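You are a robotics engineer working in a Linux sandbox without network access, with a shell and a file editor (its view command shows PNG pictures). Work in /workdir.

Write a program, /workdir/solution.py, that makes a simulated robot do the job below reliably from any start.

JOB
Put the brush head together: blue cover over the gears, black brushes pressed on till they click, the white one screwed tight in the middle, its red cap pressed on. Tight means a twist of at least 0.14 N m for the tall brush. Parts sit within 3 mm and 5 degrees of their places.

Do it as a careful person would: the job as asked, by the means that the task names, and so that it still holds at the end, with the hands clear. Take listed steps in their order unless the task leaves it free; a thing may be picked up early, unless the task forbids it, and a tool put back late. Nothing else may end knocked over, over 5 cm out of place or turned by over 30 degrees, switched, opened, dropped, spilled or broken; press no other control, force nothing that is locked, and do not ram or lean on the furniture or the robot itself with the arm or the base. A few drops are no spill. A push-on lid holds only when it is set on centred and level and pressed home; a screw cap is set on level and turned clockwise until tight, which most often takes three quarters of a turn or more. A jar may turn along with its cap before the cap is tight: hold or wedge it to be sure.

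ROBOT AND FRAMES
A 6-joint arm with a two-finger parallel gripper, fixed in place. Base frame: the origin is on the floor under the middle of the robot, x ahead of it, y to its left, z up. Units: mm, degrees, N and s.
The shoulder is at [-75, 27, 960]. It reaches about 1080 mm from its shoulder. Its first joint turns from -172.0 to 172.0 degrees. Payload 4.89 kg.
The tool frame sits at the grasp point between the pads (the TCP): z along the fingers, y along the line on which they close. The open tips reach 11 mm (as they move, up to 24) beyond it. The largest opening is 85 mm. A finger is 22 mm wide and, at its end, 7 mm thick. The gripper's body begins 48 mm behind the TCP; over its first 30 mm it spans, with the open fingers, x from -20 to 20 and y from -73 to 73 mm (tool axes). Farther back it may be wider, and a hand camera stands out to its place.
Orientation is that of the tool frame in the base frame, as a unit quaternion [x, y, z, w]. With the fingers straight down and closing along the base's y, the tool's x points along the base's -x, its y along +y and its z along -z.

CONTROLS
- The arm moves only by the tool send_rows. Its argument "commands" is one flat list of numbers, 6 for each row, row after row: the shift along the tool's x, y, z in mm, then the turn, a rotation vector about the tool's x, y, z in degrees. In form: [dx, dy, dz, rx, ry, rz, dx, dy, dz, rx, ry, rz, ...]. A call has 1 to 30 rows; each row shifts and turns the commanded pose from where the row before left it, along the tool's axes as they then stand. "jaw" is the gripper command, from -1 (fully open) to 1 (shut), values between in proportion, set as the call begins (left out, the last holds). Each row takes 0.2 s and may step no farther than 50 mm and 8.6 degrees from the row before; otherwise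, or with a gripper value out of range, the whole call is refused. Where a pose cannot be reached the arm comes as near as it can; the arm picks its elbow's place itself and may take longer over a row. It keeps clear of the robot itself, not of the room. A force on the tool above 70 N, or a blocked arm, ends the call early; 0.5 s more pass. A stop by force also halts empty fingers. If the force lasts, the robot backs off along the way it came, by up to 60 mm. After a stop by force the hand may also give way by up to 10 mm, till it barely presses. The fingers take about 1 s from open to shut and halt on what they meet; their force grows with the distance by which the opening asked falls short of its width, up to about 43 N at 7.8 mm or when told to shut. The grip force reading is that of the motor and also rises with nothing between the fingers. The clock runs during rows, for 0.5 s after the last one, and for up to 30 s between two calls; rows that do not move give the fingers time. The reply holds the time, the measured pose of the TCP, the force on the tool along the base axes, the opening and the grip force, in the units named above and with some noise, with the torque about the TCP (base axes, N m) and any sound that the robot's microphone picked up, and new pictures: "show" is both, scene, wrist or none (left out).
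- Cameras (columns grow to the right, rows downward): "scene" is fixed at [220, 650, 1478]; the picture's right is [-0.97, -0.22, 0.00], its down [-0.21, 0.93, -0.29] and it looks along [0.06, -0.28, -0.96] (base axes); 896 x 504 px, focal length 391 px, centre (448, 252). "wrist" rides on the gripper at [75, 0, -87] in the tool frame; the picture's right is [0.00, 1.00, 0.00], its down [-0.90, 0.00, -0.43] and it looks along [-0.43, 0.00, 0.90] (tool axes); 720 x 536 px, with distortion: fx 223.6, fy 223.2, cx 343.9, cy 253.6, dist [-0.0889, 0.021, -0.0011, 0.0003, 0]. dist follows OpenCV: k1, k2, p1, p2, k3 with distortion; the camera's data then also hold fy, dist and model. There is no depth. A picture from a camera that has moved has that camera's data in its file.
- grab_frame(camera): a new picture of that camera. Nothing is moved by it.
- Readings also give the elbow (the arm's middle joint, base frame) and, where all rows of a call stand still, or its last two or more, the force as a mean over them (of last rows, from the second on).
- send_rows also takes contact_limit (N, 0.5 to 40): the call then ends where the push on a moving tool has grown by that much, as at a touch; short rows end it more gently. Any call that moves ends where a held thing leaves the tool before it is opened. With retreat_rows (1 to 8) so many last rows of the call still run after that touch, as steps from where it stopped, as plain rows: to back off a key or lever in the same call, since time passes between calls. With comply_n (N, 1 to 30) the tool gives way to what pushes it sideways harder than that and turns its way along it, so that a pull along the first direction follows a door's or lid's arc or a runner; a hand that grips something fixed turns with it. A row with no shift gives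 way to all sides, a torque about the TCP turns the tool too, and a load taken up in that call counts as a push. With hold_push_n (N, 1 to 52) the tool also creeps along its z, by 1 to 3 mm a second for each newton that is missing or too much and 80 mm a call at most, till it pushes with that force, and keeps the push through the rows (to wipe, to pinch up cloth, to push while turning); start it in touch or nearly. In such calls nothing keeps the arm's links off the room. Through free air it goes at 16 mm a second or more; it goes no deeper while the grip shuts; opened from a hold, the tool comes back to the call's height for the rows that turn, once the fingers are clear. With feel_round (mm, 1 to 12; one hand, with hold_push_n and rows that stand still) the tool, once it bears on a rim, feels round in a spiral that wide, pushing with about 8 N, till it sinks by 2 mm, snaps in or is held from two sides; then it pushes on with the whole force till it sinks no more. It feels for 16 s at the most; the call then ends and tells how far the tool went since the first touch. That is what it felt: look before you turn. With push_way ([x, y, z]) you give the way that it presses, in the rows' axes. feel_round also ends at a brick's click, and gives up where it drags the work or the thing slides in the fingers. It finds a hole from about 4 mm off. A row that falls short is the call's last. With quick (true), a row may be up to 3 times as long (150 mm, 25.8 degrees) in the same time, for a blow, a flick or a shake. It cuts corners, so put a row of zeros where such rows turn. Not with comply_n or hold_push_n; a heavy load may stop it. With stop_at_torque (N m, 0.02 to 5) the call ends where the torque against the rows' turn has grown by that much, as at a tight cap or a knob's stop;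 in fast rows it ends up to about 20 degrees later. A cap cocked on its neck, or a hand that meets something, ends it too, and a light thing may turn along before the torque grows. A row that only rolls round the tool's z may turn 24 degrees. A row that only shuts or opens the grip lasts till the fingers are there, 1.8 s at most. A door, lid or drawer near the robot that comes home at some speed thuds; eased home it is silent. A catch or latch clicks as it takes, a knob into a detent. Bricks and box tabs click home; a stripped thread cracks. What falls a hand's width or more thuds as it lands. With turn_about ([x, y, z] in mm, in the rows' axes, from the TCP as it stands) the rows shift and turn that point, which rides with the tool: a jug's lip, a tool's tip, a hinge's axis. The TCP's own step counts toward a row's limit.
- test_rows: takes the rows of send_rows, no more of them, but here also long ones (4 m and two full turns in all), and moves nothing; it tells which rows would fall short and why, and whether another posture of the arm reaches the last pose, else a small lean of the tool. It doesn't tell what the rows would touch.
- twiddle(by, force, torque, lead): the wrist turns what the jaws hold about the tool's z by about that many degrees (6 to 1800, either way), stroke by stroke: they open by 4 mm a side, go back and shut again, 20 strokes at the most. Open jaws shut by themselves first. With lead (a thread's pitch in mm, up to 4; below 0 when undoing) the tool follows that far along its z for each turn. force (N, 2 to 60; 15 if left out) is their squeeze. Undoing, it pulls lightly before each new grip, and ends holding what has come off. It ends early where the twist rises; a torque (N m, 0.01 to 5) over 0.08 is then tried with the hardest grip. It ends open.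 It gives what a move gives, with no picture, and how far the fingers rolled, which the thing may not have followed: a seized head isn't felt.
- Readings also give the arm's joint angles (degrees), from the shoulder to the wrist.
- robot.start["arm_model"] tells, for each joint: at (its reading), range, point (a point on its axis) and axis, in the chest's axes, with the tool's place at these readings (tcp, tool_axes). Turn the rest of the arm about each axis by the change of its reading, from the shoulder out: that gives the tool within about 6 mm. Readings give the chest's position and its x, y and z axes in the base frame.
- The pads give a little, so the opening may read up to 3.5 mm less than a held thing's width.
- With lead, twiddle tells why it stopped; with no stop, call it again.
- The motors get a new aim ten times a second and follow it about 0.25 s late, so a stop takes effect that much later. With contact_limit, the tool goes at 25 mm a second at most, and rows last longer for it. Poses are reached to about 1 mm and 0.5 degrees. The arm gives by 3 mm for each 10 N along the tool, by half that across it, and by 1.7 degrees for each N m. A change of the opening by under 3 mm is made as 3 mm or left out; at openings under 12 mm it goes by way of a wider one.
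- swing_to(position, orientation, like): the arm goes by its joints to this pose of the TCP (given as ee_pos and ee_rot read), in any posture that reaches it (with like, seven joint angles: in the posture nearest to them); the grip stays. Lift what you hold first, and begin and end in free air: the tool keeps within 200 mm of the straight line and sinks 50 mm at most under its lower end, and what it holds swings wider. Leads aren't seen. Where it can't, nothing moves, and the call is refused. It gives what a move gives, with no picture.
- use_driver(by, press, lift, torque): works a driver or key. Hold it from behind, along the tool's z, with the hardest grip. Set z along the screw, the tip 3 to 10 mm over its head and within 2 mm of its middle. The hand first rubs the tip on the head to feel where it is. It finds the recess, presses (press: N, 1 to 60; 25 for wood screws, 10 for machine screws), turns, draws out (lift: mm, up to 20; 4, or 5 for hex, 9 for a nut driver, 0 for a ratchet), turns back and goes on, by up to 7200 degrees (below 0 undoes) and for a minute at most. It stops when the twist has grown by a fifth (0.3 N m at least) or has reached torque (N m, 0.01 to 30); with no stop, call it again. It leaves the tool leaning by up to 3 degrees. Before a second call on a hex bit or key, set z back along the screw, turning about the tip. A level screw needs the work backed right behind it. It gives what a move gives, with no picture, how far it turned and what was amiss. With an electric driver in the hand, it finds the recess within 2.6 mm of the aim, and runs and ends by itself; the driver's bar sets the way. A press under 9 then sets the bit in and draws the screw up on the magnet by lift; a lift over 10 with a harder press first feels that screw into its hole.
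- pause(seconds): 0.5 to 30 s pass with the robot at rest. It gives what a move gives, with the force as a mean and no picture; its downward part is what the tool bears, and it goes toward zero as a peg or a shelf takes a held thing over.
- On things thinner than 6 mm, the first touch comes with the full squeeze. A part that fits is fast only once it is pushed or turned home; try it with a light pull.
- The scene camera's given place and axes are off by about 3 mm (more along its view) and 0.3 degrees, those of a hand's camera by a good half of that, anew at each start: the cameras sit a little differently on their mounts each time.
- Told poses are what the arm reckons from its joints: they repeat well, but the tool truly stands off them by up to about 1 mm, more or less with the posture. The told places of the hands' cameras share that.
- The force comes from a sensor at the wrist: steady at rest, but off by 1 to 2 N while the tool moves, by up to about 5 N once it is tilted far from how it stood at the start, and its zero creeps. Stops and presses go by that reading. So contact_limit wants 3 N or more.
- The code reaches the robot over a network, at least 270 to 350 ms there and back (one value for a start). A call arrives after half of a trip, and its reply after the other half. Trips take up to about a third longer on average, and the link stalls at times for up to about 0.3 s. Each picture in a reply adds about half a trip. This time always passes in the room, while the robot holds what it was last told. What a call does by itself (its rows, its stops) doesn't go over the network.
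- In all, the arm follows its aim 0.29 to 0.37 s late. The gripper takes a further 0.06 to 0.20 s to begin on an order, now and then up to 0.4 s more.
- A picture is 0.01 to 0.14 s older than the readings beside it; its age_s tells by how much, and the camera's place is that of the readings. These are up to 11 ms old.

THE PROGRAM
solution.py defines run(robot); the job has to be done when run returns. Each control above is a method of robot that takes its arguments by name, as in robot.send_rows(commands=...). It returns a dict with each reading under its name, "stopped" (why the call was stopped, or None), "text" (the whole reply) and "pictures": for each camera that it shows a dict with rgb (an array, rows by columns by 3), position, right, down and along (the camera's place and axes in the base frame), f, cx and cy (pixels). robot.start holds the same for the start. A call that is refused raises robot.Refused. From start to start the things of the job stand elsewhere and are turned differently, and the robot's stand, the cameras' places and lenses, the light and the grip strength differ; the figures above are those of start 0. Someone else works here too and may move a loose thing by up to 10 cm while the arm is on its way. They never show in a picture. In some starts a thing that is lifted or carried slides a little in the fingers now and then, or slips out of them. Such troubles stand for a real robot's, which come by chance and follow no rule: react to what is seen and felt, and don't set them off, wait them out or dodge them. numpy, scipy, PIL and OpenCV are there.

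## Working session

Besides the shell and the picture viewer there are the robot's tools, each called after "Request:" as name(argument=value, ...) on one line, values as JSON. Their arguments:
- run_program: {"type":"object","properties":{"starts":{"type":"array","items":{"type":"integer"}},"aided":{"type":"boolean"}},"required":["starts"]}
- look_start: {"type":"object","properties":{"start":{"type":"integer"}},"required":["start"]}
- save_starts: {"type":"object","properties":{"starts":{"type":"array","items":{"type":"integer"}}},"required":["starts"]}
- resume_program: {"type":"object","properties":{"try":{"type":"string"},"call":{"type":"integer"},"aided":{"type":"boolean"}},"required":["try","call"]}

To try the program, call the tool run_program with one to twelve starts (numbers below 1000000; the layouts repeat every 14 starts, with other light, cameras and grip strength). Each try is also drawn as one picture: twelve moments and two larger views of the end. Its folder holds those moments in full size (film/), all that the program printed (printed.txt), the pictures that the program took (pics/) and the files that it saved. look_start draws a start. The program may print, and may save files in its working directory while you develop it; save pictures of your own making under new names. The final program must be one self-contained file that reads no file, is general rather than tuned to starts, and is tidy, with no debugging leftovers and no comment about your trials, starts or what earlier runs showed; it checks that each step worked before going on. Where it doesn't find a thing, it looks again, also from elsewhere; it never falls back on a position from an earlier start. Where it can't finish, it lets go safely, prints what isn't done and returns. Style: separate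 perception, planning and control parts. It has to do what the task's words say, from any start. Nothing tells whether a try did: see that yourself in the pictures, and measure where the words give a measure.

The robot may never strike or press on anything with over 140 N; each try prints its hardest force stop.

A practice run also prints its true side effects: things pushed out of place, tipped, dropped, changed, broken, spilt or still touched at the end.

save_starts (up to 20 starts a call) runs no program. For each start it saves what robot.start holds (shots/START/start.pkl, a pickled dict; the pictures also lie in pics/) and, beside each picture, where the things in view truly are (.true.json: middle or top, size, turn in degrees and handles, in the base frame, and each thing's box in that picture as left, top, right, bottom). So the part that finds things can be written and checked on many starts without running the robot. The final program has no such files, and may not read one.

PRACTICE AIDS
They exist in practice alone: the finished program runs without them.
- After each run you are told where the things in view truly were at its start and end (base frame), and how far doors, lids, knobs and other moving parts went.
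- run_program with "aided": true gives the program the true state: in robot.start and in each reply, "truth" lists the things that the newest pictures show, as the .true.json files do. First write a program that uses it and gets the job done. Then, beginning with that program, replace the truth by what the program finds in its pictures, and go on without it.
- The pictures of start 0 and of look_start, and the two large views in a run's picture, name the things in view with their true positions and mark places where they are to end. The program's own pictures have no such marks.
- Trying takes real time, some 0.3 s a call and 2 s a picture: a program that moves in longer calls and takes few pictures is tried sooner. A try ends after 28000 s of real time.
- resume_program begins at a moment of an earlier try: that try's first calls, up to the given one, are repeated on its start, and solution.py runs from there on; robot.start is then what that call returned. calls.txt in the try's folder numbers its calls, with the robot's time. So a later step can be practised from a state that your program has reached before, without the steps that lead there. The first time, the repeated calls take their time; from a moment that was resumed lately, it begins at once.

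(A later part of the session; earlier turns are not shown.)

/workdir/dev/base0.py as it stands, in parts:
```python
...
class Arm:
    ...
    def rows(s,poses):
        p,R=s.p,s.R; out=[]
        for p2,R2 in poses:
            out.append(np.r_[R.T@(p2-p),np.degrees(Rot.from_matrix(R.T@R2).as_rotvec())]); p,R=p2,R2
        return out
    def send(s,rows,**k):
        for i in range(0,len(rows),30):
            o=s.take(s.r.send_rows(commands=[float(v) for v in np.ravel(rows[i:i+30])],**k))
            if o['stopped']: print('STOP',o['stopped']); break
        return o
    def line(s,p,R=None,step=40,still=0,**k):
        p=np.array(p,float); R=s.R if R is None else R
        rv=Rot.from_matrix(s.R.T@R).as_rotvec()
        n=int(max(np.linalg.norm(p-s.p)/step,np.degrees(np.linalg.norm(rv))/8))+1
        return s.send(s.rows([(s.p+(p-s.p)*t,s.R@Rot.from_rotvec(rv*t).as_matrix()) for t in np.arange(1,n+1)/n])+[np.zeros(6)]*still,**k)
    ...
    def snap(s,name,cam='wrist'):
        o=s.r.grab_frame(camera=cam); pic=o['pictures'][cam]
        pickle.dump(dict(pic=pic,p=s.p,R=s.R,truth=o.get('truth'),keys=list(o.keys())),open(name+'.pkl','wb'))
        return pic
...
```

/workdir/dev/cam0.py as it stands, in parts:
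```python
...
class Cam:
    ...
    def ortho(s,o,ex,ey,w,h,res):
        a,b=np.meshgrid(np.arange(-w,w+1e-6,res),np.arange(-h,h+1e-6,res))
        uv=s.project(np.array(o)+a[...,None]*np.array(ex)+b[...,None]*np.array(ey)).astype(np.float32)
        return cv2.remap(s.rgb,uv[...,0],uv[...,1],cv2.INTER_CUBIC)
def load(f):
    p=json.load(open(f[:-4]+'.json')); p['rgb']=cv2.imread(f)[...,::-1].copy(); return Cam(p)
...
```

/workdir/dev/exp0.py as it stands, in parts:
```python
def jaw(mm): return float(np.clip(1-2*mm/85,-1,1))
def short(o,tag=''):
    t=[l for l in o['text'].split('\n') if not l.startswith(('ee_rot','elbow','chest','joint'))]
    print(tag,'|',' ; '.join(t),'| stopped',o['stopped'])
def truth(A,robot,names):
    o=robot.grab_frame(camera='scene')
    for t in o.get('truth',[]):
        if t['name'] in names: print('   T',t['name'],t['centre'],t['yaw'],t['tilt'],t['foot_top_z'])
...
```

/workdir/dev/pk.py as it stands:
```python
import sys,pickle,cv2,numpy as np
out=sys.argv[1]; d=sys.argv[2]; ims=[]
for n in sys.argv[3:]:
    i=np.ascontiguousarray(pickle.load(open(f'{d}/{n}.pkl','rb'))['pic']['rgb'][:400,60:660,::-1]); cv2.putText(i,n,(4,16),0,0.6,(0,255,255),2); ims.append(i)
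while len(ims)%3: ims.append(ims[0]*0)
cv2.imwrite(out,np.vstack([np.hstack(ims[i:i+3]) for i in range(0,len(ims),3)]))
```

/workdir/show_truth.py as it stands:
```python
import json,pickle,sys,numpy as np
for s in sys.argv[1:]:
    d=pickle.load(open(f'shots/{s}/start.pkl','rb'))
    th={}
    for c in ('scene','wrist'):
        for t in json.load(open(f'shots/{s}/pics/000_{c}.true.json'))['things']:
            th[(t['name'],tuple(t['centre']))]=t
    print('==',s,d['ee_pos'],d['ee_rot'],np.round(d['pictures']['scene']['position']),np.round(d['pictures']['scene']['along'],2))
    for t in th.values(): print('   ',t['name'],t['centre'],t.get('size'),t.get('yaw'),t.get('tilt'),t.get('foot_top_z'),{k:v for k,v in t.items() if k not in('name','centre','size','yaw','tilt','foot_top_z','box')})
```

```bash
cd /workdir; cat > dev/surv_view.py <<'E'
import sys,pickle,cv2,numpy as np
out=sys.argv[1]; rows=[]
for s in sys.argv[2:]:
    ims=[]
    for k in range(5):
        i=np.ascontiguousarray(pickle.load(open(f'runs/010_start{s}/s{k}.pkl','rb'))['pic']['rgb'][:300,:,::-1]); cv2.putText(i,f'{s}:{k}',(4,16),0,0.6,(0,255,255),2); ims.append(i)
    rows.append(np.vstack(ims[::-1]))
cv2.imwrite(out,np.hstack(rows))
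E
python dev/surv_view.py pics/a.png 0 2; python show_truth.py 0 1 2 3 4 5 6 7 8 9 10 11 12 13 | cut -c1-150
```

```text
== 0 [25.0, 508.0, 1084.2] [0.0, 1.0, 0.0, 0.0] [ 220.  650. 1478.] [ 0.06 -0.28 -0.96]
    brush drive [372.0, 692.0, 786.0] [164.0, 164.0, 72.0] -179.0 0 [750.0, 822.0] {}
    gear cover [450.0, 956.0, 775.0] [156.0, 156.0, 24.0] 77.0 7 [750.0, 801.0] {}
    short brush [583.0, 684.0, 777.0] [54.0, 54.0, 148.0] -1.0 90 [750.0, 804.0] {}
    short brush [381.0, 441.0, 785.0] [54.0, 54.0, 148.0] -152.0 100 [745.0, 824.0] {}
    short brush [331.0, 528.0, 777.0] [54.0, 54.0, 148.0] -125.0 90 [740.0, 814.0] {}
    short brush [606.0, 353.0, 777.0] [54.0, 54.0, 148.0] -106.0 90 [750.0, 804.0] {}
    tall brush [337.0, 356.0, 782.0] [56.0, 56.0, 196.0] 129.0 94 [736.0, 827.0] {}
    bumper cap [495.0, 600.0, 767.0] [30.0, 30.0, 24.0] -113.0 22 [748.0, 785.0] {}
== 1 [547.0, 121.8, 1073.7] [0.0, 1.0, 0.0, 0.0] [ 220.  650. 1478.] [ 0.78  0.02 -0.62]
    brush drive [553.0, 632.0, 786.0] [164.0, 164.0, 72.0] -90.0 0 [750.0, 822.0] {}
    gear cover [525.0, 917.0, 778.0] [156.0, 156.0, 24.0] 96.0 9 [750.0, 807.0] {}
    short brush [634.0, 520.0, 777.0] [54.0, 54.0, 148.0] 111.0 90 [744.0, 810.0] {}
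    short brush [517.0, 307.0, 786.0] [54.0, 54.0, 148.0] -66.0 91 [758.0, 813.0] {}
    short brush [678.0, 391.0, 780.0] [54.0, 54.0, 148.0] 65.0 85 [736.0, 824.0] {}
    short brush [610.0, 216.0, 784.0] [54.0, 54.0, 148.0] -155.0 99 [744.0, 825.0] {}
    tall brush [394.0, 448.0, 778.0] [56.0, 56.0, 196.0] -90.0 90 [750.0, 806.0] {}
    bumper cap [609.0, 303.0, 770.0] [30.0, 30.0, 24.0] -76.0 0 [758.0, 782.0] {}
    cutlery burnisher power switch [880.0, 9.0, 935.0] None None None None {'handles': [[880.0, 0.0, 935.0]], 'moves': 'turns', 'axis': [0.0, 1.0, 0.0
    brush head brush board [544.0, 346.0, 762.0] [250.0, 170.0, 24.0] -91.0 0 [750.0, 774.0] {}
== 2 [547.6, 107.7, 1094.2] [0.0, 1.0, 0.0, 0.001] [ 220.  650. 1478.] [ 0.42 -0.31 -0.85]
    brush drive [480.0, 660.0, 786.0] [164.0, 164.0, 72.0] -90.0 0 [750.0, 822.0] {}
    gear cover [412.0, 919.0, 778.0] [156.0, 156.0, 24.0] -90.0 6 [757.0, 799.0] {}
    short brush [542.0, 509.0, 785.0] [54.0, 54.0, 148.0] -139.0 90 [757.0, 813.0] {}
    short brush [486.0, 341.0, 784.0] [54.0, 54.0, 148.0] -16.0 90 [747.0, 822.0] {}
    short brush [340.0, 567.0, 777.0] [54.0, 54.0, 148.0] 90.0 90 [741.0, 813.0] {}
    short brush [631.0, 344.0, 777.0] [54.0, 54.0, 148.0] 42.0 90 [745.0, 810.0] {}
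    tall brush [332.0, 488.0, 782.0] [56.0, 56.0, 196.0] 108.0 86 [736.0, 828.0] {}
    bumper cap [445.0, 487.0, 770.0] [30.0, 30.0, 24.0] -37.0 0 [758.0, 782.0] {}
    cutlery burnisher power switch [830.0, 59.0, 935.0] None None None None {'handles': [[830.0, 50.0, 935.0]], 'moves': 'turns', 'axis': [0.0, 1.0, 0
== 3 [554.6, 79.9, 1065.8] [0.0, 1.0, 0.0, 0.0] [ 400. -500. 1318.] [ 0.25  0.93 -0.26]
    brush drive [504.0, 673.0, 786.0] [164.0, 164.0, 72.0] -85.0 0 [750.0, 822.0] {}
    gear cover [445.0, 948.0, 779.0] [156.0, 156.0, 24.0] -49.0 4 [758.0, 799.0] {}
    short brush [394.0, 342.0, 785.0] [54.0, 54.0, 148.0] -54.0 90 [758.0, 812.0] {}
    short brush [501.0, 316.0, 832.0] [54.0, 54.0, 148.0] 123.0 0 [758.0, 906.0] {}
    short brush [341.0, 545.0, 777.0] [54.0, 54.0, 148.0] 95.0 90 [750.0, 804.0] {}
    short brush [637.0, 240.0, 777.0] [54.0, 54.0, 148.0] -51.0 90 [745.0, 809.0] {}
    tall brush [652.0, 482.0, 778.0] [56.0, 56.0, 196.0] -20.0 90 [744.0, 811.0] {}
    bumper cap [473.0, 217.0, 762.0] [30.0, 30.0, 24.0] 90.0 0 [750.0, 774.0] {}
    cutlery burnisher power switch [830.0, 59.0, 935.0] None None None None {'handles': [[830.0, 50.0, 935.0]], 'moves': 'turns', 'axis': [0.0, 1.0, 0
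== 4 [560.1, 25.9, 1055.5] [0.0, 1.0, 0.0, 0.0] [ 400.  650. 1501.] [-0.13 -0.4  -0.91]
    brush drive [574.0, 592.0, 786.0] [164.0, 164.0, 72.0] 86.0 0 [750.0, 822.0] {}
    gear cover [512.0, 840.0, 776.0] [156.0, 156.0, 24.0] -85.0 4 [758.0, 795.0] {}
    short brush [529.0, 418.0, 785.0] [54.0, 54.0, 148.0] 51.0 90 [758.0, 812.0] {}
    short brush [431.0, 308.0, 777.0] [54.0, 54.0, 148.0] 85.0 90 [750.0, 804.0] {}
    short brush [537.0, 341.0, 832.0] [54.0, 54.0, 148.0] 84.0 0 [758.0, 906.0] {}
    short brush [772.0, 259.0, 776.0] [54.0, 54.0, 148.0] -176.0 90 [739.0, 813.0] {}
    tall brush [550.0, 261.0, 786.0] [56.0, 56.0, 196.0] 146.0 90 [748.0, 824.0] {}
    bumper cap [449.0, 544.0, 762.0] [30.0, 30.0, 24.0] 164.0 0 [750.0, 774.0] {}
== 5 [559.4, 37.5, 1005.8] [0.0, 1.0, 0.0, 0.001] [ 220.  650. 1478.] [ 0.7  -0.05 -0.71]
    brush drive [543.0, 613.0, 786.0] [164.0, 164.0, 72.0] 18.0 0 [750.0, 822.0] {}
    gear cover [415.0, 847.0, 774.0] [156.0, 156.0, 24.0] -175.0 8 [750.0, 798.0] {}
    short brush [598.0, 396.0, 777.0] [54.0, 54.0, 148.0] 164.0 90 [750.0, 804.0] {}
    short brush [334.0, 559.0, 777.0] [54.0, 54.0, 148.0] 165.0 90 [750.0, 804.0] {}
    short brush [347.0, 375.0, 777.0] [54.0, 54.0, 148.0] -59.0 90 [750.0, 804.0] {}
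    short brush [600.0, 276.0, 780.0] [54.0, 54.0, 148.0] 54.0 85 [740.0, 820.0] {}
    tall brush [482.0, 368.0, 786.0] [56.0, 56.0, 196.0] -26.0 90 [757.0, 815.0] {}
    bumper cap [378.0, 275.0, 768.0] [30.0, 30.0, 24.0] -174.0 30 [749.0, 786.0] {}
    brush head brush board [470.0, 365.0, 762.0] [250.0, 170.0, 24.0] -90.0 0 [750.0, 774.0] {}
== 6 [158.0, 467.9, 1066.1] [0.0, 1.0, 0.0, 0.0] [ 400.  650. 1501.] [ 0.14 -0.37 -0.92]
    brush drive [520.0, 672.0, 786.0] [164.0, 164.0, 72.0] 8.0 0 [750.0, 822.0] {}
    gear cover [431.0, 943.0, 779.0] [156.0, 156.0, 24.0] -134.0 0 [767.0, 791.0] {}
    short brush [374.0, 417.0, 785.0] [54.0, 54.0, 148.0] -34.0 90 [758.0, 812.0] {}
    short brush [596.0, 462.0, 777.0] [54.0, 54.0, 148.0] -71.0 90 [750.0, 804.0] {}
    short brush [386.0, 591.0, 776.0] [54.0, 54.0, 148.0] 70.0 90 [739.0, 814.0] {}
    short brush [555.0, 241.0, 777.0] [54.0, 54.0, 148.0] 22.0 90 [750.0, 804.0] {}
    tall brush [477.0, 453.0, 856.0] [56.0, 56.0, 196.0] 158.0 0 [758.0, 954.0] {}
    bumper cap [334.0, 666.0, 762.0] [30.0, 30.0, 24.0] 19.0 0 [750.0, 774.0] {}
    brush head brush board [454.0, 423.0, 762.0] [250.0, 170.0, 24.0] -90.0 0 [750.0, 774.0] {}
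== 7 [614.6, 152.5, 1085.6] [0.0, 1.0, 0.0, 0.0] [ 400.  650. 1478.] [ 0.3  -0.36 -0.88]
    brush drive [498.0, 607.0, 786.0] [164.0, 164.0, 72.0] -80.0 0 [750.0, 822.0] {}
    gear cover [425.0, 867.0, 778.0] [156.0, 156.0, 24.0] -4.0 9 [750.0, 806.0] {}
    short brush [477.0, 361.0, 784.0] [54.0, 54.0, 148.0] -150.0 90 [753.0, 816.0] {}
    short brush [390.0, 210.0, 780.0] [54.0, 54.0, 148.0] 26.0 84 [737.0, 824.0] {}
    short brush [611.0, 287.0, 777.0] [54.0, 54.0, 148.0] 166.0 90 [750.0, 804.0] {}
    short brush [315.0, 285.0, 777.0] [54.0, 54.0, 148.0] -152.0 90 [747.0, 807.0] {}
    tall brush [603.0, 446.0, 782.0] [56.0, 56.0, 196.0] 66.0 86 [736.0, 828.0] {}
    bumper cap [558.0, 199.0, 762.0] [30.0, 30.0, 24.0] -108.0 0 [750.0, 774.0] {}
    cutlery burnisher lid [980.0, 242.0, 1107.0] None None None None {'handles': [[980.0, 55.0, 1148.0]], 'moves': 'turns', 'axis': [-1.0, 0.0, 0.0], 
    brush head brush board [470.0, 365.0, 762.0] [250.0, 170.0, 24.0] -90.0 0 [750.0, 774.0] {}
== 8 [559.9, 37.3, 1081.6] [0.001, 1.0, 0.0, 0.001] [ 220.  500. 1478.] [ 0.4  -0.26 -0.88]
    brush drive [630.0, 610.0, 786.0] [164.0, 164.0, 72.0] -90.0 0 [750.0, 822.0] {}
    gear cover [651.0, 827.0, 779.0] [156.0, 156.0, 24.0] 51.0 0 [767.0, 791.0] {}
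    short brush [495.0, 513.0, 777.0] [54.0, 54.0, 148.0] -82.0 90 [750.0, 804.0] {}
    short brush [746.0, 450.0, 777.0] [54.0, 54.0, 148.0] -50.0 90 [750.0, 804.0] {}
    short brush [538.0, 390.0, 785.0] [54.0, 54.0, 148.0] 115.0 90 [758.0, 812.0] {}
    short brush [507.0, 313.0, 781.0] [54.0, 54.0, 148.0] 178.0 82 [745.0, 818.0] {}
    tall brush [694.0, 365.0, 786.0] [56.0, 56.0, 196.0] -178.0 90 [758.0, 814.0] {}
    bumper cap [608.0, 168.0, 762.0] [30.0, 30.0, 24.0] 87.0 0 [750.0, 774.0] {}
== 9 [211.0, 576.6, 1102.1] [0.0, 1.0, 0.001, 0.0] [ 400. -650. 1500.] [ 0.19  0.74 -0.64]
    brush drive [442.0, 676.0, 786.0] [164.0, 164.0, 72.0] -88.0 0 [750.0, 822.0] {}
    gear cover [364.0, 972.0, 776.0] [156.0, 156.0, 24.0] 176.0 9 [750.0, 802.0] {}
    short brush [555.0, 214.0, 777.0] [54.0, 54.0, 148.0] 96.0 90 [746.0, 808.0] {}
    short brush [595.0, 493.0, 777.0] [54.0, 54.0, 148.0] -138.0 90 [750.0, 804.0] {}
    short brush [485.0, 480.0, 832.0] [54.0, 54.0, 148.0] -99.0 0 [758.0, 906.0] {}
    short brush [466.0, 171.0, 777.0] [54.0, 54.0, 148.0] -122.0 90 [740.0, 814.0] {}
    tall brush [357.0, 391.0, 786.0] [56.0, 56.0, 196.0] 64.0 90 [752.0, 819.0] {}
    bumper cap [322.0, 320.0, 768.0] [30.0, 30.0, 24.0] -130.0 30 [747.0, 789.0] {}
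    brush head brush board [429.0, 403.0, 762.0] [250.0, 170.0, 24.0] -99.0 0 [750.0, 774.0] {}
== 10 [80.4, 438.1, 1004.9] [0.0, 1.0, 0.002, 0.0] [ 400.  650. 1478.] [-0.32 -0.17 -0.93]
    brush drive [580.0, 660.0, 786.0] [164.0, 164.0, 72.0] -90.0 0 [750.0, 822.0] {}
    gear cover [528.0, 849.0, 776.0] [156.0, 156.0, 24.0] 98.0 9 [750.0, 802.0] {}
    short brush [458.0, 541.0, 778.0] [54.0, 54.0, 148.0] 112.0 88 [737.0, 819.0] {}
    short brush [430.0, 394.0, 777.0] [54.0, 54.0, 148.0] 27.0 90 [750.0, 804.0] {}
    short brush [407.0, 625.0, 777.0] [54.0, 54.0, 148.0] -118.0 90 [750.0, 804.0] {}
    short brush [698.0, 311.0, 776.0] [54.0, 54.0, 148.0] 48.0 90 [745.0, 808.0] {}
    tall brush [741.0, 486.0, 778.0] [56.0, 56.0, 196.0] -146.0 90 [738.0, 817.0] {}
    bumper cap [488.0, 238.0, 762.0] [30.0, 30.0, 24.0] -136.0 0 [750.0, 774.0] {}
== 11 [466.3, 371.4, 1041.8] [0.0, 1.0, 0.0, -0.001] [ 400.  650. 1478.] [ 0.62 -0.25 -0.75]
    brush drive [580.0, 610.0, 786.0] [164.0, 164.0, 72.0] -90.0 0 [750.0, 822.0] {}
    gear cover [596.0, 904.0, 776.0] [156.0, 156.0, 24.0] -84.0 10 [750.0, 802.0] {}
    short brush [556.0, 435.0, 785.0] [54.0, 54.0, 148.0] -60.0 90 [752.0, 818.0] {}
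    short brush [536.0, 251.0, 785.0] [54.0, 54.0, 148.0] 102.0 90 [752.0, 818.0] {}
    short brush [710.0, 504.0, 777.0] [54.0, 54.0, 148.0] -6.0 90 [750.0, 804.0] {}
    short brush [644.0, 248.0, 784.0] [54.0, 54.0, 148.0] 148.0 90 [753.0, 816.0] {}
    tall brush [437.0, 484.0, 778.0] [56.0, 56.0, 196.0] 62.0 90 [750.0, 806.0] {}
    bumper cap [463.0, 373.0, 762.0] [30.0, 30.0, 24.0] -6.0 0 [750.0, 774.0] {}
    brush head brush board [570.0, 365.0, 762.0] [250.0, 170.0, 24.0] -90.0 0 [750.0, 774.0] {}
== 12 [63.4, 462.2, 1077.3] [-0.001, 1.0, 0.001, 0.0] [ 400.  650. 1478.] [ 0.   -0.29 -0.96]
    brush drive [601.0, 664.0, 786.0] [164.0, 164.0, 72.0] -92.0 0 [750.0, 822.0] {}
    gear cover [591.0, 886.0, 778.0] [156.0, 156.0, 24.0] -127.0 8 [750.0, 805.0] {}
    short brush [505.0, 231.0, 777.0] [54.0, 54.0, 148.0] -151.0 90 [750.0, 804.0] {}
    short brush [452.0, 568.0, 776.0] [54.0, 54.0, 148.0] 92.0 90 [745.0, 808.0] {}
    short brush [442.0, 670.0, 777.0] [54.0, 54.0, 148.0] 61.0 90 [750.0, 804.0] {}
    short brush [460.0, 416.0, 780.0] [54.0, 54.0, 148.0] 98.0 84 [745.0, 815.0] {}
    tall brush [701.0, 340.0, 778.0] [56.0, 56.0, 196.0] 81.0 90 [750.0, 806.0] {}
    bumper cap [436.0, 339.0, 762.0] [30.0, 30.0, 24.0] -42.0 0 [750.0, 774.0] {}
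== 13 [388.5, 314.3, 1106.3] [0.0, 1.0, 0.0, 0.0] [ 220.  650. 1478.] [-0.15 -0.1  -0.98]
    brush drive [644.0, 703.0, 786.0] [164.0, 164.0, 72.0] -95.0 0 [750.0, 822.0] {}
    gear cover [464.0, 918.0, 777.0] [156.0, 156.0, 24.0] 175.0 11 [750.0, 804.0] {}
    short brush [652.0, 247.0, 777.0] [54.0, 54.0, 148.0] -177.0 90 [750.0, 804.0] {}
    short brush [728.0, 435.0, 776.0] [54.0, 54.0, 148.0] -113.0 90 [739.0, 814.0] {}
    short brush [493.0, 717.0, 777.0] [54.0, 54.0, 148.0] 81.0 90 [750.0, 804.0] {}
    short brush [521.0, 283.0, 777.0] [54.0, 54.0, 148.0] 92.0 90 [750.0, 804.0] {}
    tall brush [436.0, 482.0, 778.0] [56.0, 56.0, 196.0] -32.0 90 [750.0, 806.0] {}
    bumper cap [725.0, 536.0, 762.0] [30.0, 30.0, 24.0] 12.0 0 [750.0, 774.0] {}
    brush head brush board [570.0, 465.0, 762.0] [250.0, 170.0, 24.0] -90.0 0 [750.0, 774.0] {}
```

View /workdir/pics/a.png

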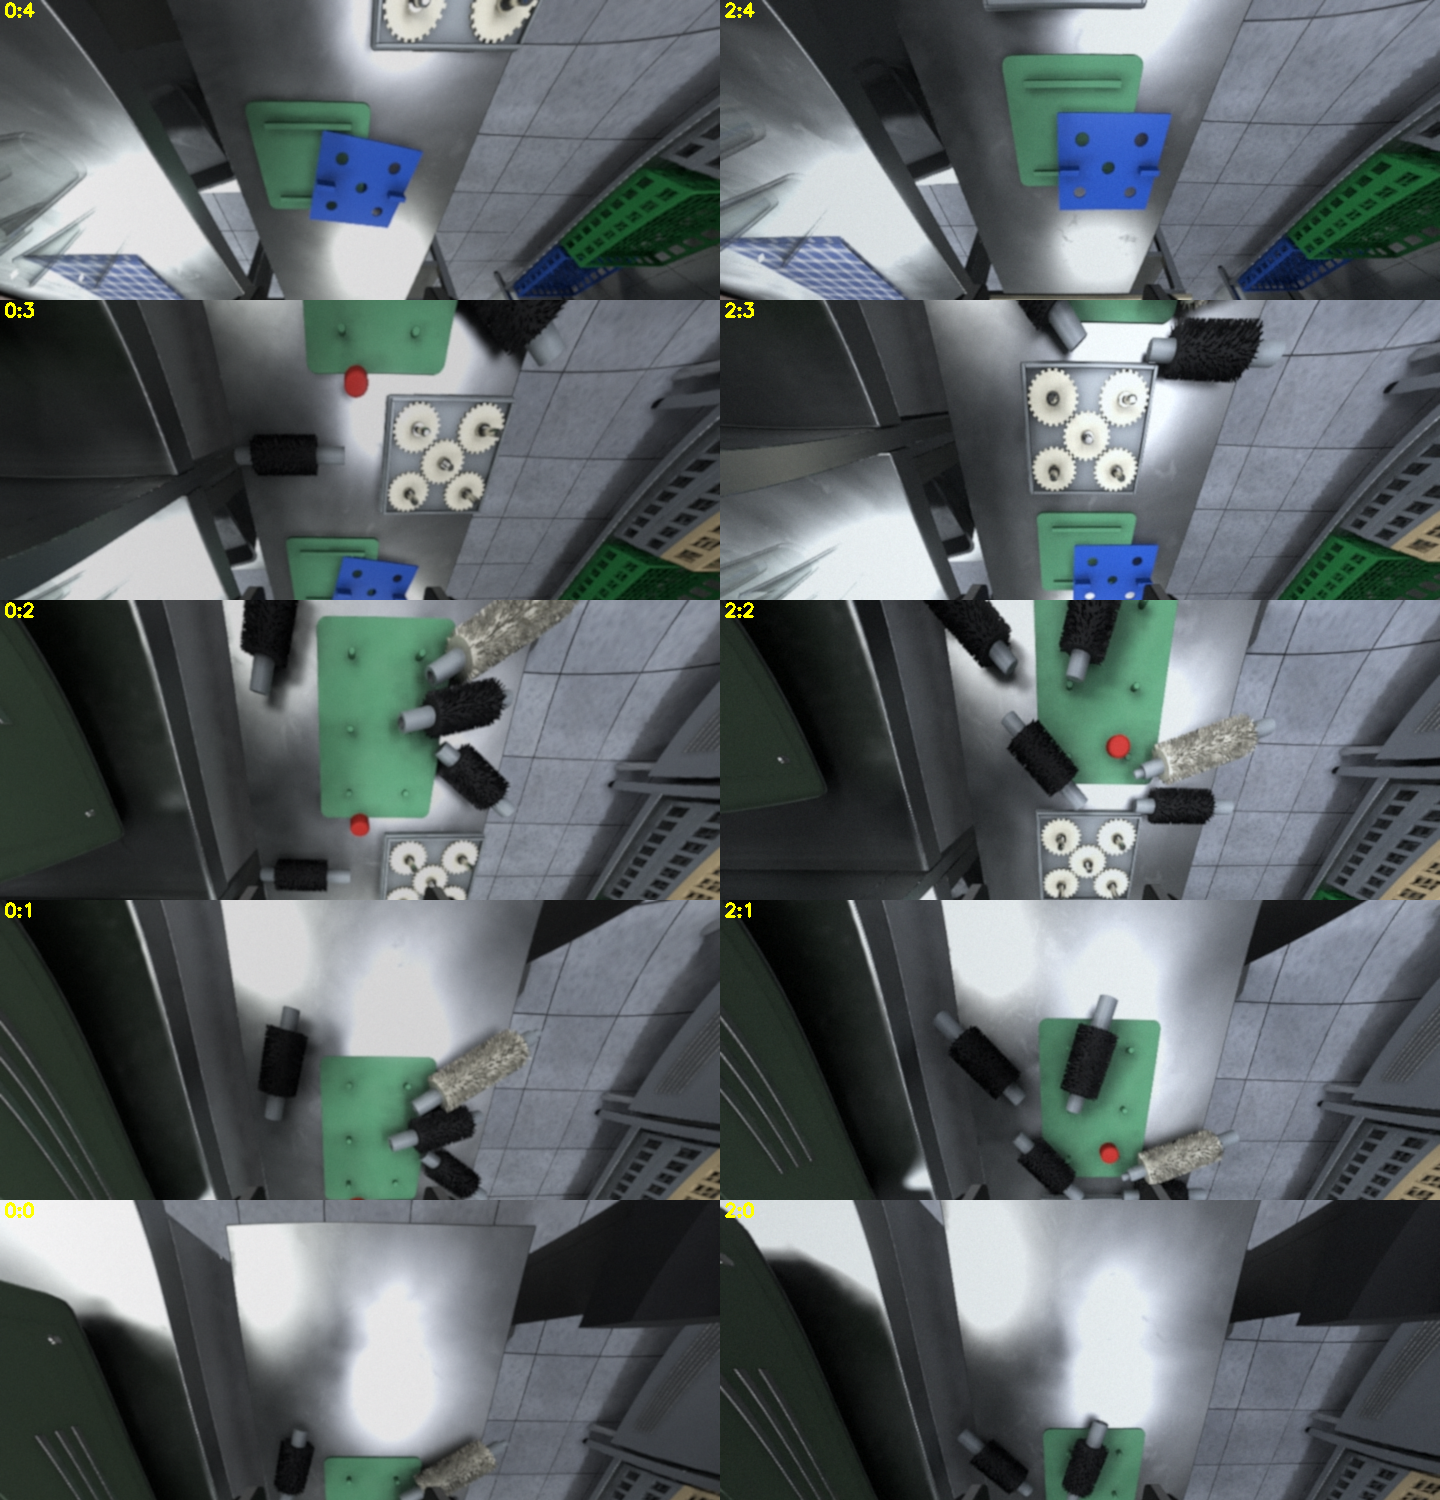

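```bash
cd /workdir; python dev/pk.py pics/a.png runs/005_start1 b0 b1 b2 b3 b4 b5 c0 c2 c3; python dev/pk.py pics/b.png runs/006_start1 t0 t1 t2 t3 t4 t5 t6 t7 t8
```

```text
(no output)
```

View /workdir/pics/a.png

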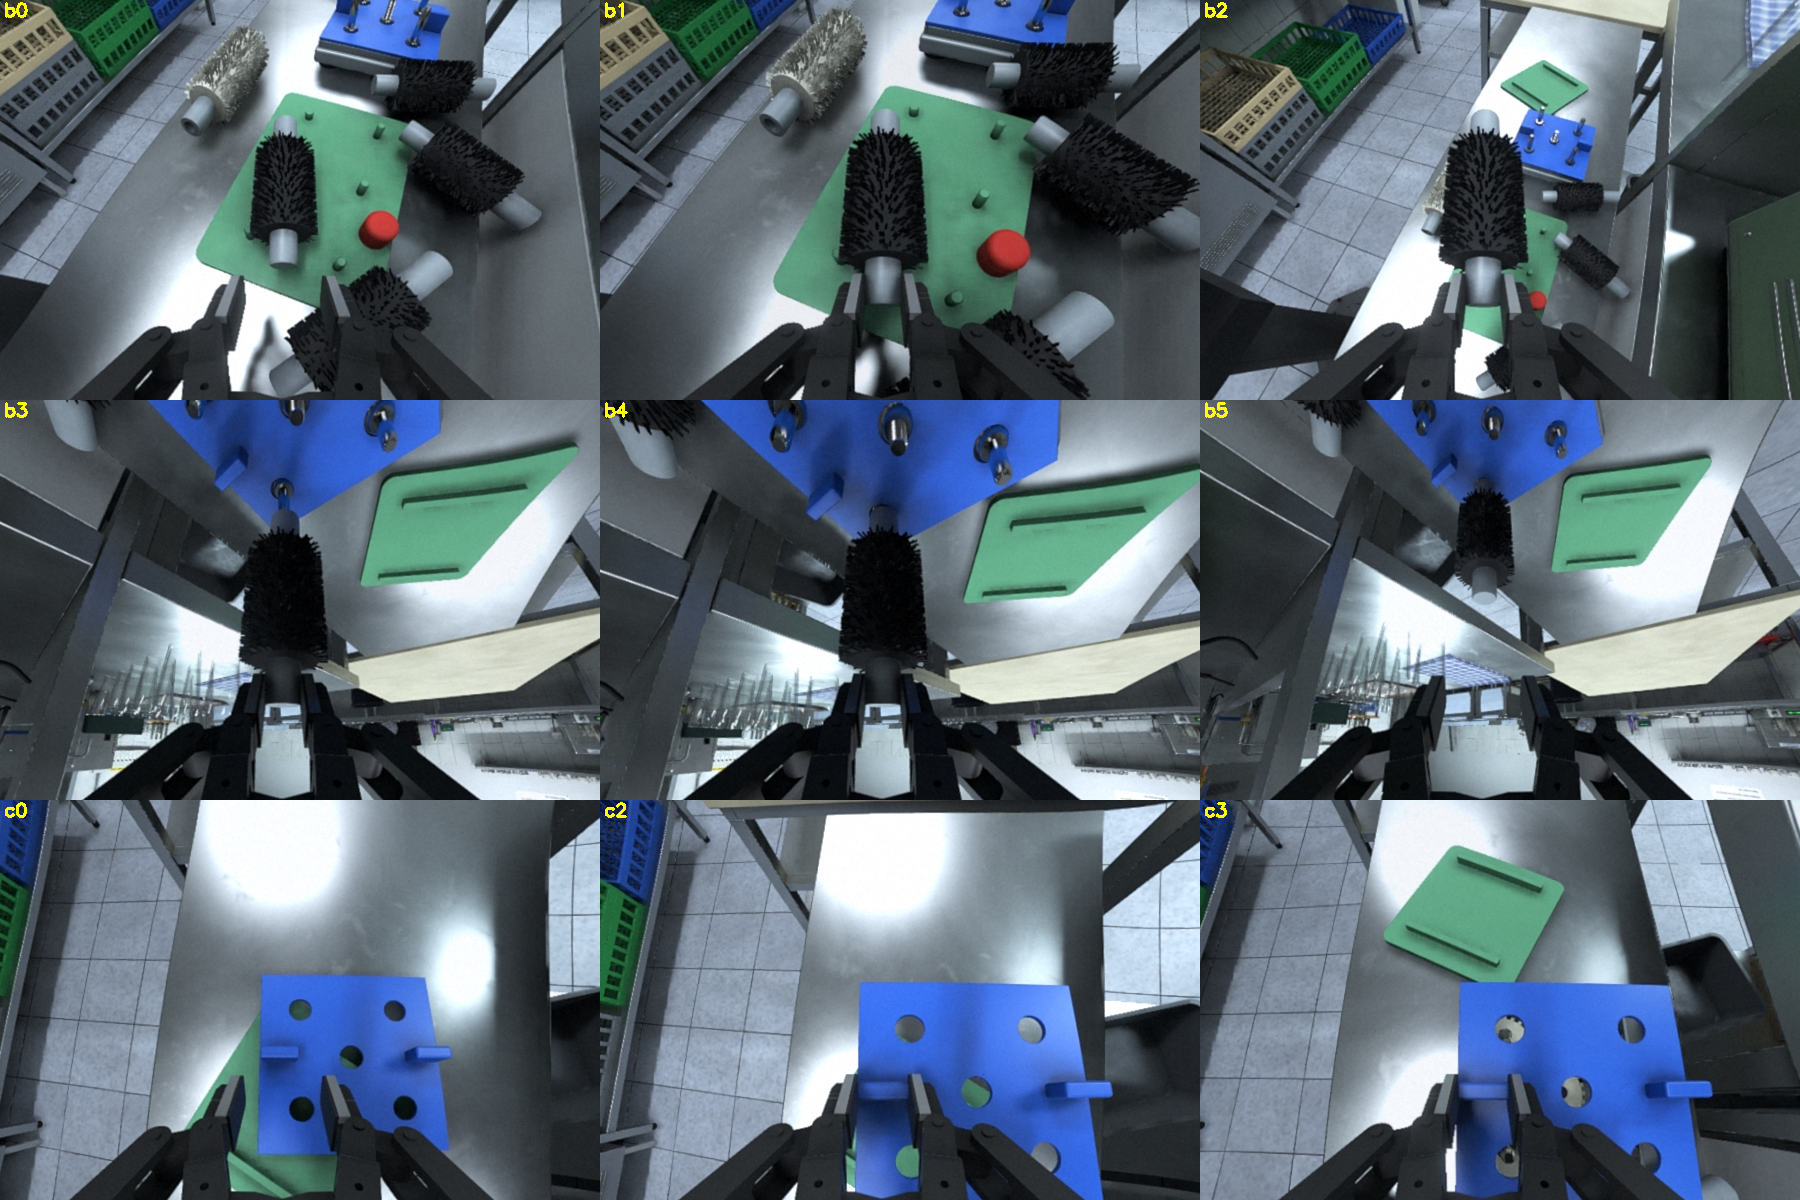

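View /workdir/pics/b.png

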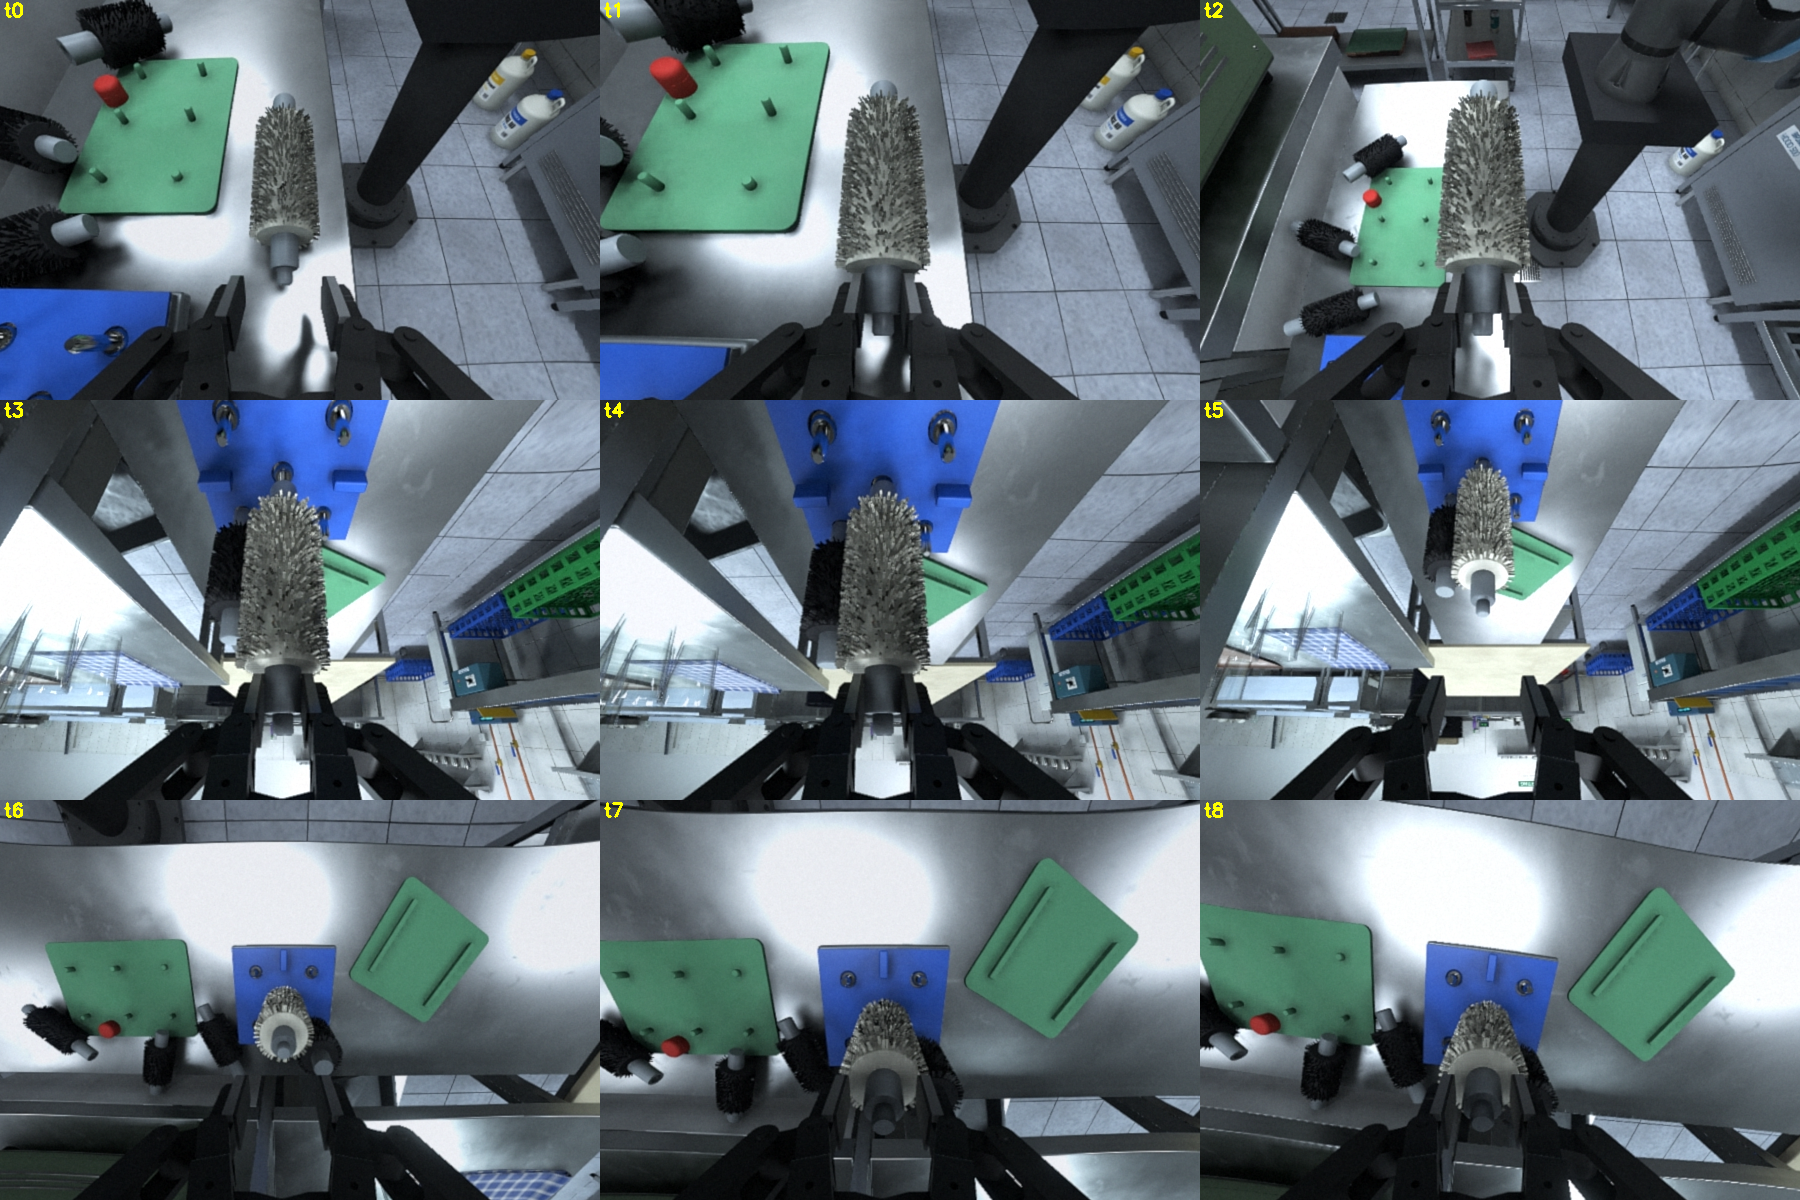

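```bash
cd /workdir; sed -n 25,36p runs/007_start1/calls.txt | cut -c1-200; cat dev/base0.py dev/exp0.py > solution.py; cat >> solution.py <<'E'
def run(robot):
    A=Arm(robot); o=A.send([np.zeros(6)]*3); f0=np.array(o['mean force']); t0=np.array(o['wrist_torque']); print(A.p,f0,A.R[:,2])
    o=A.line(A.p-50*Z,step=2,contact_limit=5); short(o,'down')
    for F in [5,10,16,22,28,34,40,46,52,58,58,58,30,10,0,0]:
        f=np.array(o.get('mean force',o['force']))-f0
        d=A.R.T@(f-F*Z)*np.array([.15,.15,.3])
        o=A.send([np.r_[d/2,0,0,0]]*2+[np.zeros(6)]*3)
        print(F,A.p,np.round(np.array(o['mean force'])-f0,1),np.round(np.array(o['wrist_torque'])-t0,2),o['opening'],[l for l in o['text'].split('\n') if 'heard' in l],o['stopped'])
    A.snap('p0'); truth(A,robot,['short brush','brush drive'])
E
```

```text
25 45.7 s send_rows
26 46.0 s grab_frame
27 50.0 s send_rows
28 50.4 s grab_frame
29 55.3 s send_rows
30 57.7 s send_rows
31 58.2 s grab_frame
32 58.7 s grab_frame
33 62.6 s send_rows
34 63.1 s grab_frame
35 63.7 s grab_frame
36 65.9 s send_rows
```

Request:
resume_program(try="007_start1", call=30, aided=true)

```text
start 1: the program ran to its end; ended at 99 s after 20 calls; force stops 0; side effects: bh short1 is still touched; picture: runs/011_start1/film.png
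truly, at the start (base frame, mm): brush drive middle [553.0, 632.0, 786.0], turned -90.0 degrees; gear cover middle [525.0, 917.0, 778.0], turned 96.0 degrees; short brush middle [634.0, 520.0, 777.0], turned 111.0 degrees; short brush middle [517.0, 307.0, 786.0], turned -66.0 degrees; short brush middle [678.0, 391.0, 780.0], turned 65.0 degrees; short brush middle [610.0, 216.0, 784.0], turned -155.0 degrees; tall brush middle [394.0, 448.0, 778.0], turned -90.0 degrees; bumper cap middle [609.0, 303.0, 770.0], turned -76.0 degrees; cutlery burnisher power switch middle [880.0, 9.0, 935.0], turned to 90.0 degrees (shut 0.0, open 90.0); brush head brush board middle [544.0, 346.0, 762.0], turned -91.0 degrees
truly, at the end (base frame, mm): brush drive middle [553.0, 632.0, 786.0], turned -90.0 degrees; gear cover middle [554.0, 631.0, 795.0], turned 90.0 degrees; short brush middle [634.0, 520.0, 777.0], turned 111.0 degrees; short brush middle [596.0, 675.0, 864.0], turned -128.0 degrees; short brush middle [610.0, 215.0, 784.0], turned -156.0 degrees; tall brush middle [394.0, 448.0, 778.0], turned -90.0 degrees; brush head cover board middle [485.0, 857.0, 758.0], turned -117.0 degrees; water glass middle [870.0, 754.0, 903.0], turned -178.0 degrees; water glass middle [871.0, 846.0, 903.0], turned -178.0 degrees; brush head brush board middle [544.0, 346.0, 762.0], turned -91.0 degrees; water glass middle [961.0, 754.0, 903.0], turned 177.0 degrees; water glass middle [957.0, 844.0, 903.0], turned -179.0 degrees
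truly, parts that move: cutlery burnisher power switch turns from 0 (shut) to 90 (open) degrees: 90 at the start, 90 to 90 on the way, 90 at the end
[587.1 663.6 981.5] [-1.28  0.03  0.3 ] [ 0.42236321  0.56258371 -0.71071013]
STOP stopped in row 22: the force on the tool changed by as much as was asked; the commanded pose now lies on the row's line, as far along as the tool got
down | clock: 64.7 ; ee_pos: [586.8, 663.3, 944.6] ; force: [-0.3, 0.1, 2.1] ; wrist_torque: [-0.08, -0.12, -0.15] ; opening: 22.1 ; grip_force: 41.4 ; stopped in row 22: the force on the tool changed by as much as was asked; the commanded pose now lies on the row's line, as far along as the tool got | stopped stopped in row 22: the force on the tool changed by as much as was asked; the commanded pose now lies on the row's line, as far along as the tool got
5 [586.7 663.1 944.6] [0.8 0.2 3.1] [-0.04 -0.05  0.03] 22.1 [] None
10 [587.3 663.8 944.6] [-0.1 -0.4  5.1] [-0.05 -0.03  0.02] 22.1 [] None
16 [587.7 664.1 944.4] [-0.8 -1.3 10. ] [ 0.03 -0.06  0.04] 22.1 [] None
22 [588.3 664.5 944.4] [-1.  -1.7 13. ] [ 0.04 -0.13  0.01] 22.1 [] None
28 [588.2 664.7 944.2] [-0.4 -1.8 17.3] [ 0.14 -0.17  0.02] 22.1 [] None
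34 [589.6 665.7 943.4] [-0.7 -1.1 22.2] [ 0.28 -0.13  0.02] 22.1 [] None
40 [587.3 664.1 942.5] [-8.1 -7.8 27.2] [ 0.25 -0.14  0.04] 22.1 ['heard: snap'] None
46 [587.2 664.  942.3] [-6.9 -6.8 31.4] [ 0.3  -0.13  0.07] 22.1 [] None
52 [587.6 664.4 939.7] [-3.3 -3.  33.9] [ 0.42 -0.2   0.12] 22.1 [] None
58 [587.5 664.7 938.1] [-4.2 -6.6 39.2] [ 0.45 -0.24  0.14] 22.1 [] None
58 [587.7 664.5 937.2] [-4.4 -3.9 42.7] [ 0.49 -0.29  0.08] 22.1 [] None
58 [587.5 664.7 936.5] [-1.6 -2.7 46.1] [ 0.51 -0.31  0.09] 22.1 [] None
30 [587.2 664.5 936.5] [ 0.6 -0.3 40.8] [ 0.57 -0.38  0.09] 22.1 [] None
10 [587.2 664.4 936.5] [ 3.   6.3 29.6] [ 0.56 -0.4   0.07] 22.1 [] None
0 [587.3 664.5 936.6] [ 5.9  7.1 20.3] [ 0.52 -0.38  0.09] 22.1 [] None
0 [587.4 664.6 936.7] [ 3.5  6.1 13.8] [ 0.41 -0.35  0.09] 22.1 [] None
   T brush drive [553.0, 632.0, 786.0] -90.0 0 [750.0, 822.0]
   T short brush [634.0, 520.0, 777.0] 111.0 90 [744.0, 810.0]
   T short brush [596.0, 675.0, 864.0] -128.0 0 [790.0, 938.0]
   T short brush [610.0, 215.0, 784.0] -156.0 99 [744.0, 824.0]
```

```bash
cd /workdir; cat dev/base0.py dev/exp0.py > solution.py; cat >> solution.py <<'E'
def run(robot):
    A=Arm(robot); o=A.send([np.zeros(6)]*3); f0=np.array(o['mean force']); t0=np.array(o['wrist_torque']); print(A.p,f0,A.R[:,2]); R0=A.R.copy()
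    o=A.line(A.p-50*Z,step=2,contact_limit=5); short(o,'down')
    A.send([np.zeros(6)]*2,jaw=jaw(40)); A.line(A.p+34*Z,R0,step=10); o=A.send([np.zeros(6)]*5,jaw=1); f0=np.array(o['mean force']); print(A.p,f0)
    o=A.line(A.p-20*Z,R0,step=2,contact_limit=5); short(o,'down')
    def rep(o,tag): print(tag,A.p,np.round(np.array(o['mean force'])-f0,1),np.round(np.degrees(Rot.from_matrix(A.R@R0.T).as_rotvec()),2),o['opening'],[l for l in o['text'].split('\n') if 'heard' in l],o['stopped'])
    rep(A.send([np.zeros(6)]*3),'still')
    def step(F):
        d=R0.T@(-F*Z)*np.array([.15,.15,.3]); return A.send([np.r_[d/4,0,0,0]]*4+[np.zeros(6)]*3)
    rep(step(30),'+30'); rep(A.send([np.zeros(6)]*3),'still'); rep(A.send([np.zeros(6)]*10),'still'); rep(step(30),'+30'); rep(A.send([np.zeros(6)]*3),'still'); rep(step(30),'+30'); rep(step(30),'+30');rep(step(-60),'-60');rep(step(-60),'-60')
    A.snap('p0'); truth(A,robot,['short brush','brush drive'])
E
```

```text
(no output)
```

Request:
resume_program(try="007_start1", call=30, aided=true)

```text
start 1: the program ran to its end; ended at 99 s after 18 calls; force stops 0; side effects: none; picture: runs/012_start1/film.png
truly, at the start (base frame, mm): brush drive middle [553.0, 632.0, 786.0], turned -90.0 degrees; gear cover middle [525.0, 917.0, 778.0], turned 96.0 degrees; short brush middle [634.0, 520.0, 777.0], turned 111.0 degrees; short brush middle [517.0, 307.0, 786.0], turned -66.0 degrees; short brush middle [678.0, 391.0, 780.0], turned 65.0 degrees; short brush middle [610.0, 216.0, 784.0], turned -155.0 degrees; tall brush middle [394.0, 448.0, 778.0], turned -90.0 degrees; bumper cap middle [609.0, 303.0, 770.0], turned -76.0 degrees; cutlery burnisher power switch middle [880.0, 9.0, 935.0], turned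 to 90.0 degrees (shut 0.0, open 90.0); brush head brush board middle [544.0, 346.0, 762.0], turned -91.0 degrees
truly, at the end (base frame, mm): brush drive middle [553.0, 632.0, 786.0], turned -90.0 degrees; gear cover middle [554.0, 631.0, 795.0], turned 90.0 degrees; short brush middle [634.0, 520.0, 777.0], turned 111.0 degrees; short brush middle [596.0, 675.0, 864.0], turned -128.0 degrees; short brush middle [610.0, 215.0, 784.0], turned -156.0 degrees; tall brush middle [394.0, 448.0, 778.0], turned -90.0 degrees; brush head cover board middle [485.0, 857.0, 758.0], turned -117.0 degrees; water glass middle [870.0, 754.0, 903.0], turned -178.0 degrees; water glass middle [871.0, 846.0, 903.0], turned -178.0 degrees; brush head brush board middle [544.0, 346.0, 762.0], turned -91.0 degrees; water glass middle [961.0, 754.0, 903.0], turned 177.0 degrees; water glass middle [957.0, 844.0, 903.0], turned -179.0 degrees
truly, parts that move: cutlery burnisher power switch turns from 0 (shut) to 90 (open) degrees: 90 at the start, 90 to 90 on the way, 90 at the end
[587.1 663.6 981.5] [-1.28  0.03  0.3 ] [ 0.42236321  0.56258371 -0.71071013]
STOP stopped in row 22: the force on the tool changed by as much as was asked; the commanded pose now lies on the row's line, as far along as the tool got
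down | clock: 64.7 ; ee_pos: [586.8, 663.3, 944.6] ; force: [-0.3, 0.1, 2.1] ; wrist_torque: [-0.08, -0.12, -0.15] ; opening: 22.1 ; grip_force: 41.4 ; stopped in row 22: the force on the tool changed by as much as was asked; the commanded pose now lies on the row's line, as far along as the tool got | stopped stopped in row 22: the force on the tool changed by as much as was asked; the commanded pose now lies on the row's line, as far along as the tool got
[586.8 663.4 978.2] [-1.04 -0.41 -0.05]
STOP stopped in row 11: the force on the tool changed by as much as was asked; the commanded pose now lies on the row's line, as far along as the tool got
down | clock: 74.4 ; ee_pos: [586.5, 663.4, 963.8] ; force: [-0.5, 0.5, 2.0] ; wrist_torque: [-0.09, -0.03, -0.16] ; opening: 0.0 ; grip_force: 31.9 ; stopped in row 11: the force on the tool changed by as much as was asked; the commanded pose now lies on the row's line, as far along as the tool got | stopped stopped in row 11: the force on the tool changed by as much as was asked; the commanded pose now lies on the row's line, as far along as the tool got
still [586.5 663.4 963.9] [0.6 0.8 1.4] [ 0.01 -0.11  0.08] 0.0 [] None
+30 [587.3 664.7 963.7] [-0.9 -0.6 12.3] [ 0.37 -0.5   0.04] 0.0 [] None
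still [587.3 664.7 963.7] [-1.  -0.7 12.5] [ 0.37 -0.5   0.04] 0.0 [] None
still [587.3 664.7 963.7] [-0.9 -0.7 12.5] [ 0.37 -0.5   0.04] 0.0 [] None
+30 [588.2 664.9 962.3] [-2.4 -3.8 20.3] [ 0.49 -0.61  0.2 ] 0.0 ['heard: snap'] None
still [588.2 664.9 962.3] [-4.1 -5.7 20.5] [ 0.49 -0.61  0.2 ] 0.0 [] None
+30 [588.2 664.9 962.2] [ -9.5 -12.3  31. ] [ 0.61 -0.84  0.21] 0.0 [] None
+30 [588.1 664.8 962.1] [-12.6 -15.6  42.4] [ 0.9  -1.1   0.14] 0.0 [] None
-60 [588.2 665.  962.3] [-3.3 -5.5 21.6] [ 0.45 -0.75  0.14] 0.0 [] None
-60 [586.8 663.3 963.6] [0.3 0.4 0.4] [ 0.01 -0.11  0.08] 0.0 [] None
   T brush drive [553.0, 632.0, 786.0] -90.0 0 [750.0, 822.0]
   T short brush [634.0, 520.0, 777.0] 111.0 90 [744.0, 810.0]
   T short brush [596.0, 675.0, 864.0] -128.0 0 [790.0, 938.0]
   T short brush [610.0, 215.0, 784.0] -156.0 99 [744.0, 824.0]
```

```bash
cd /workdir; cat > dev/t1.py <<'E'
import sys; sys.path.insert(0,'dev')
from cam0 import *
ims=[]
for f,c in [('runs/004_start1/top.pkl',(553,632)),('runs/004_start1/obl.pkl',(553,632)),('runs/010_start0/s3.pkl',(372,692)),('runs/010_start2/s3.pkl',(480,660)),('runs/010_start13/s3.pkl',(644,703)),('runs/010_start5/s3.pkl',(543,613))]:
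    d=pickle.load(open(f,'rb')); cam=Cam(d['pic']); print(cam.C)
    ims.append(cam.ortho((*c,779),(1,0,0),(0,-1,0),110,110,0.4)[...,::-1])
cv2.imwrite('pics/a.png',np.vstack([np.hstack(ims[:3]),np.hstack(ims[3:])]))
E
python dev/t1.py
```

```text
[552.2 632.2 949.7]
[486.8 608.1 920.9]
[ 510.5  619.8 1100.3]
[ 510.6  620.8 1099.3]
[ 510.6  620.1 1100.7]
[ 510.2  620.4 1099.4]
```

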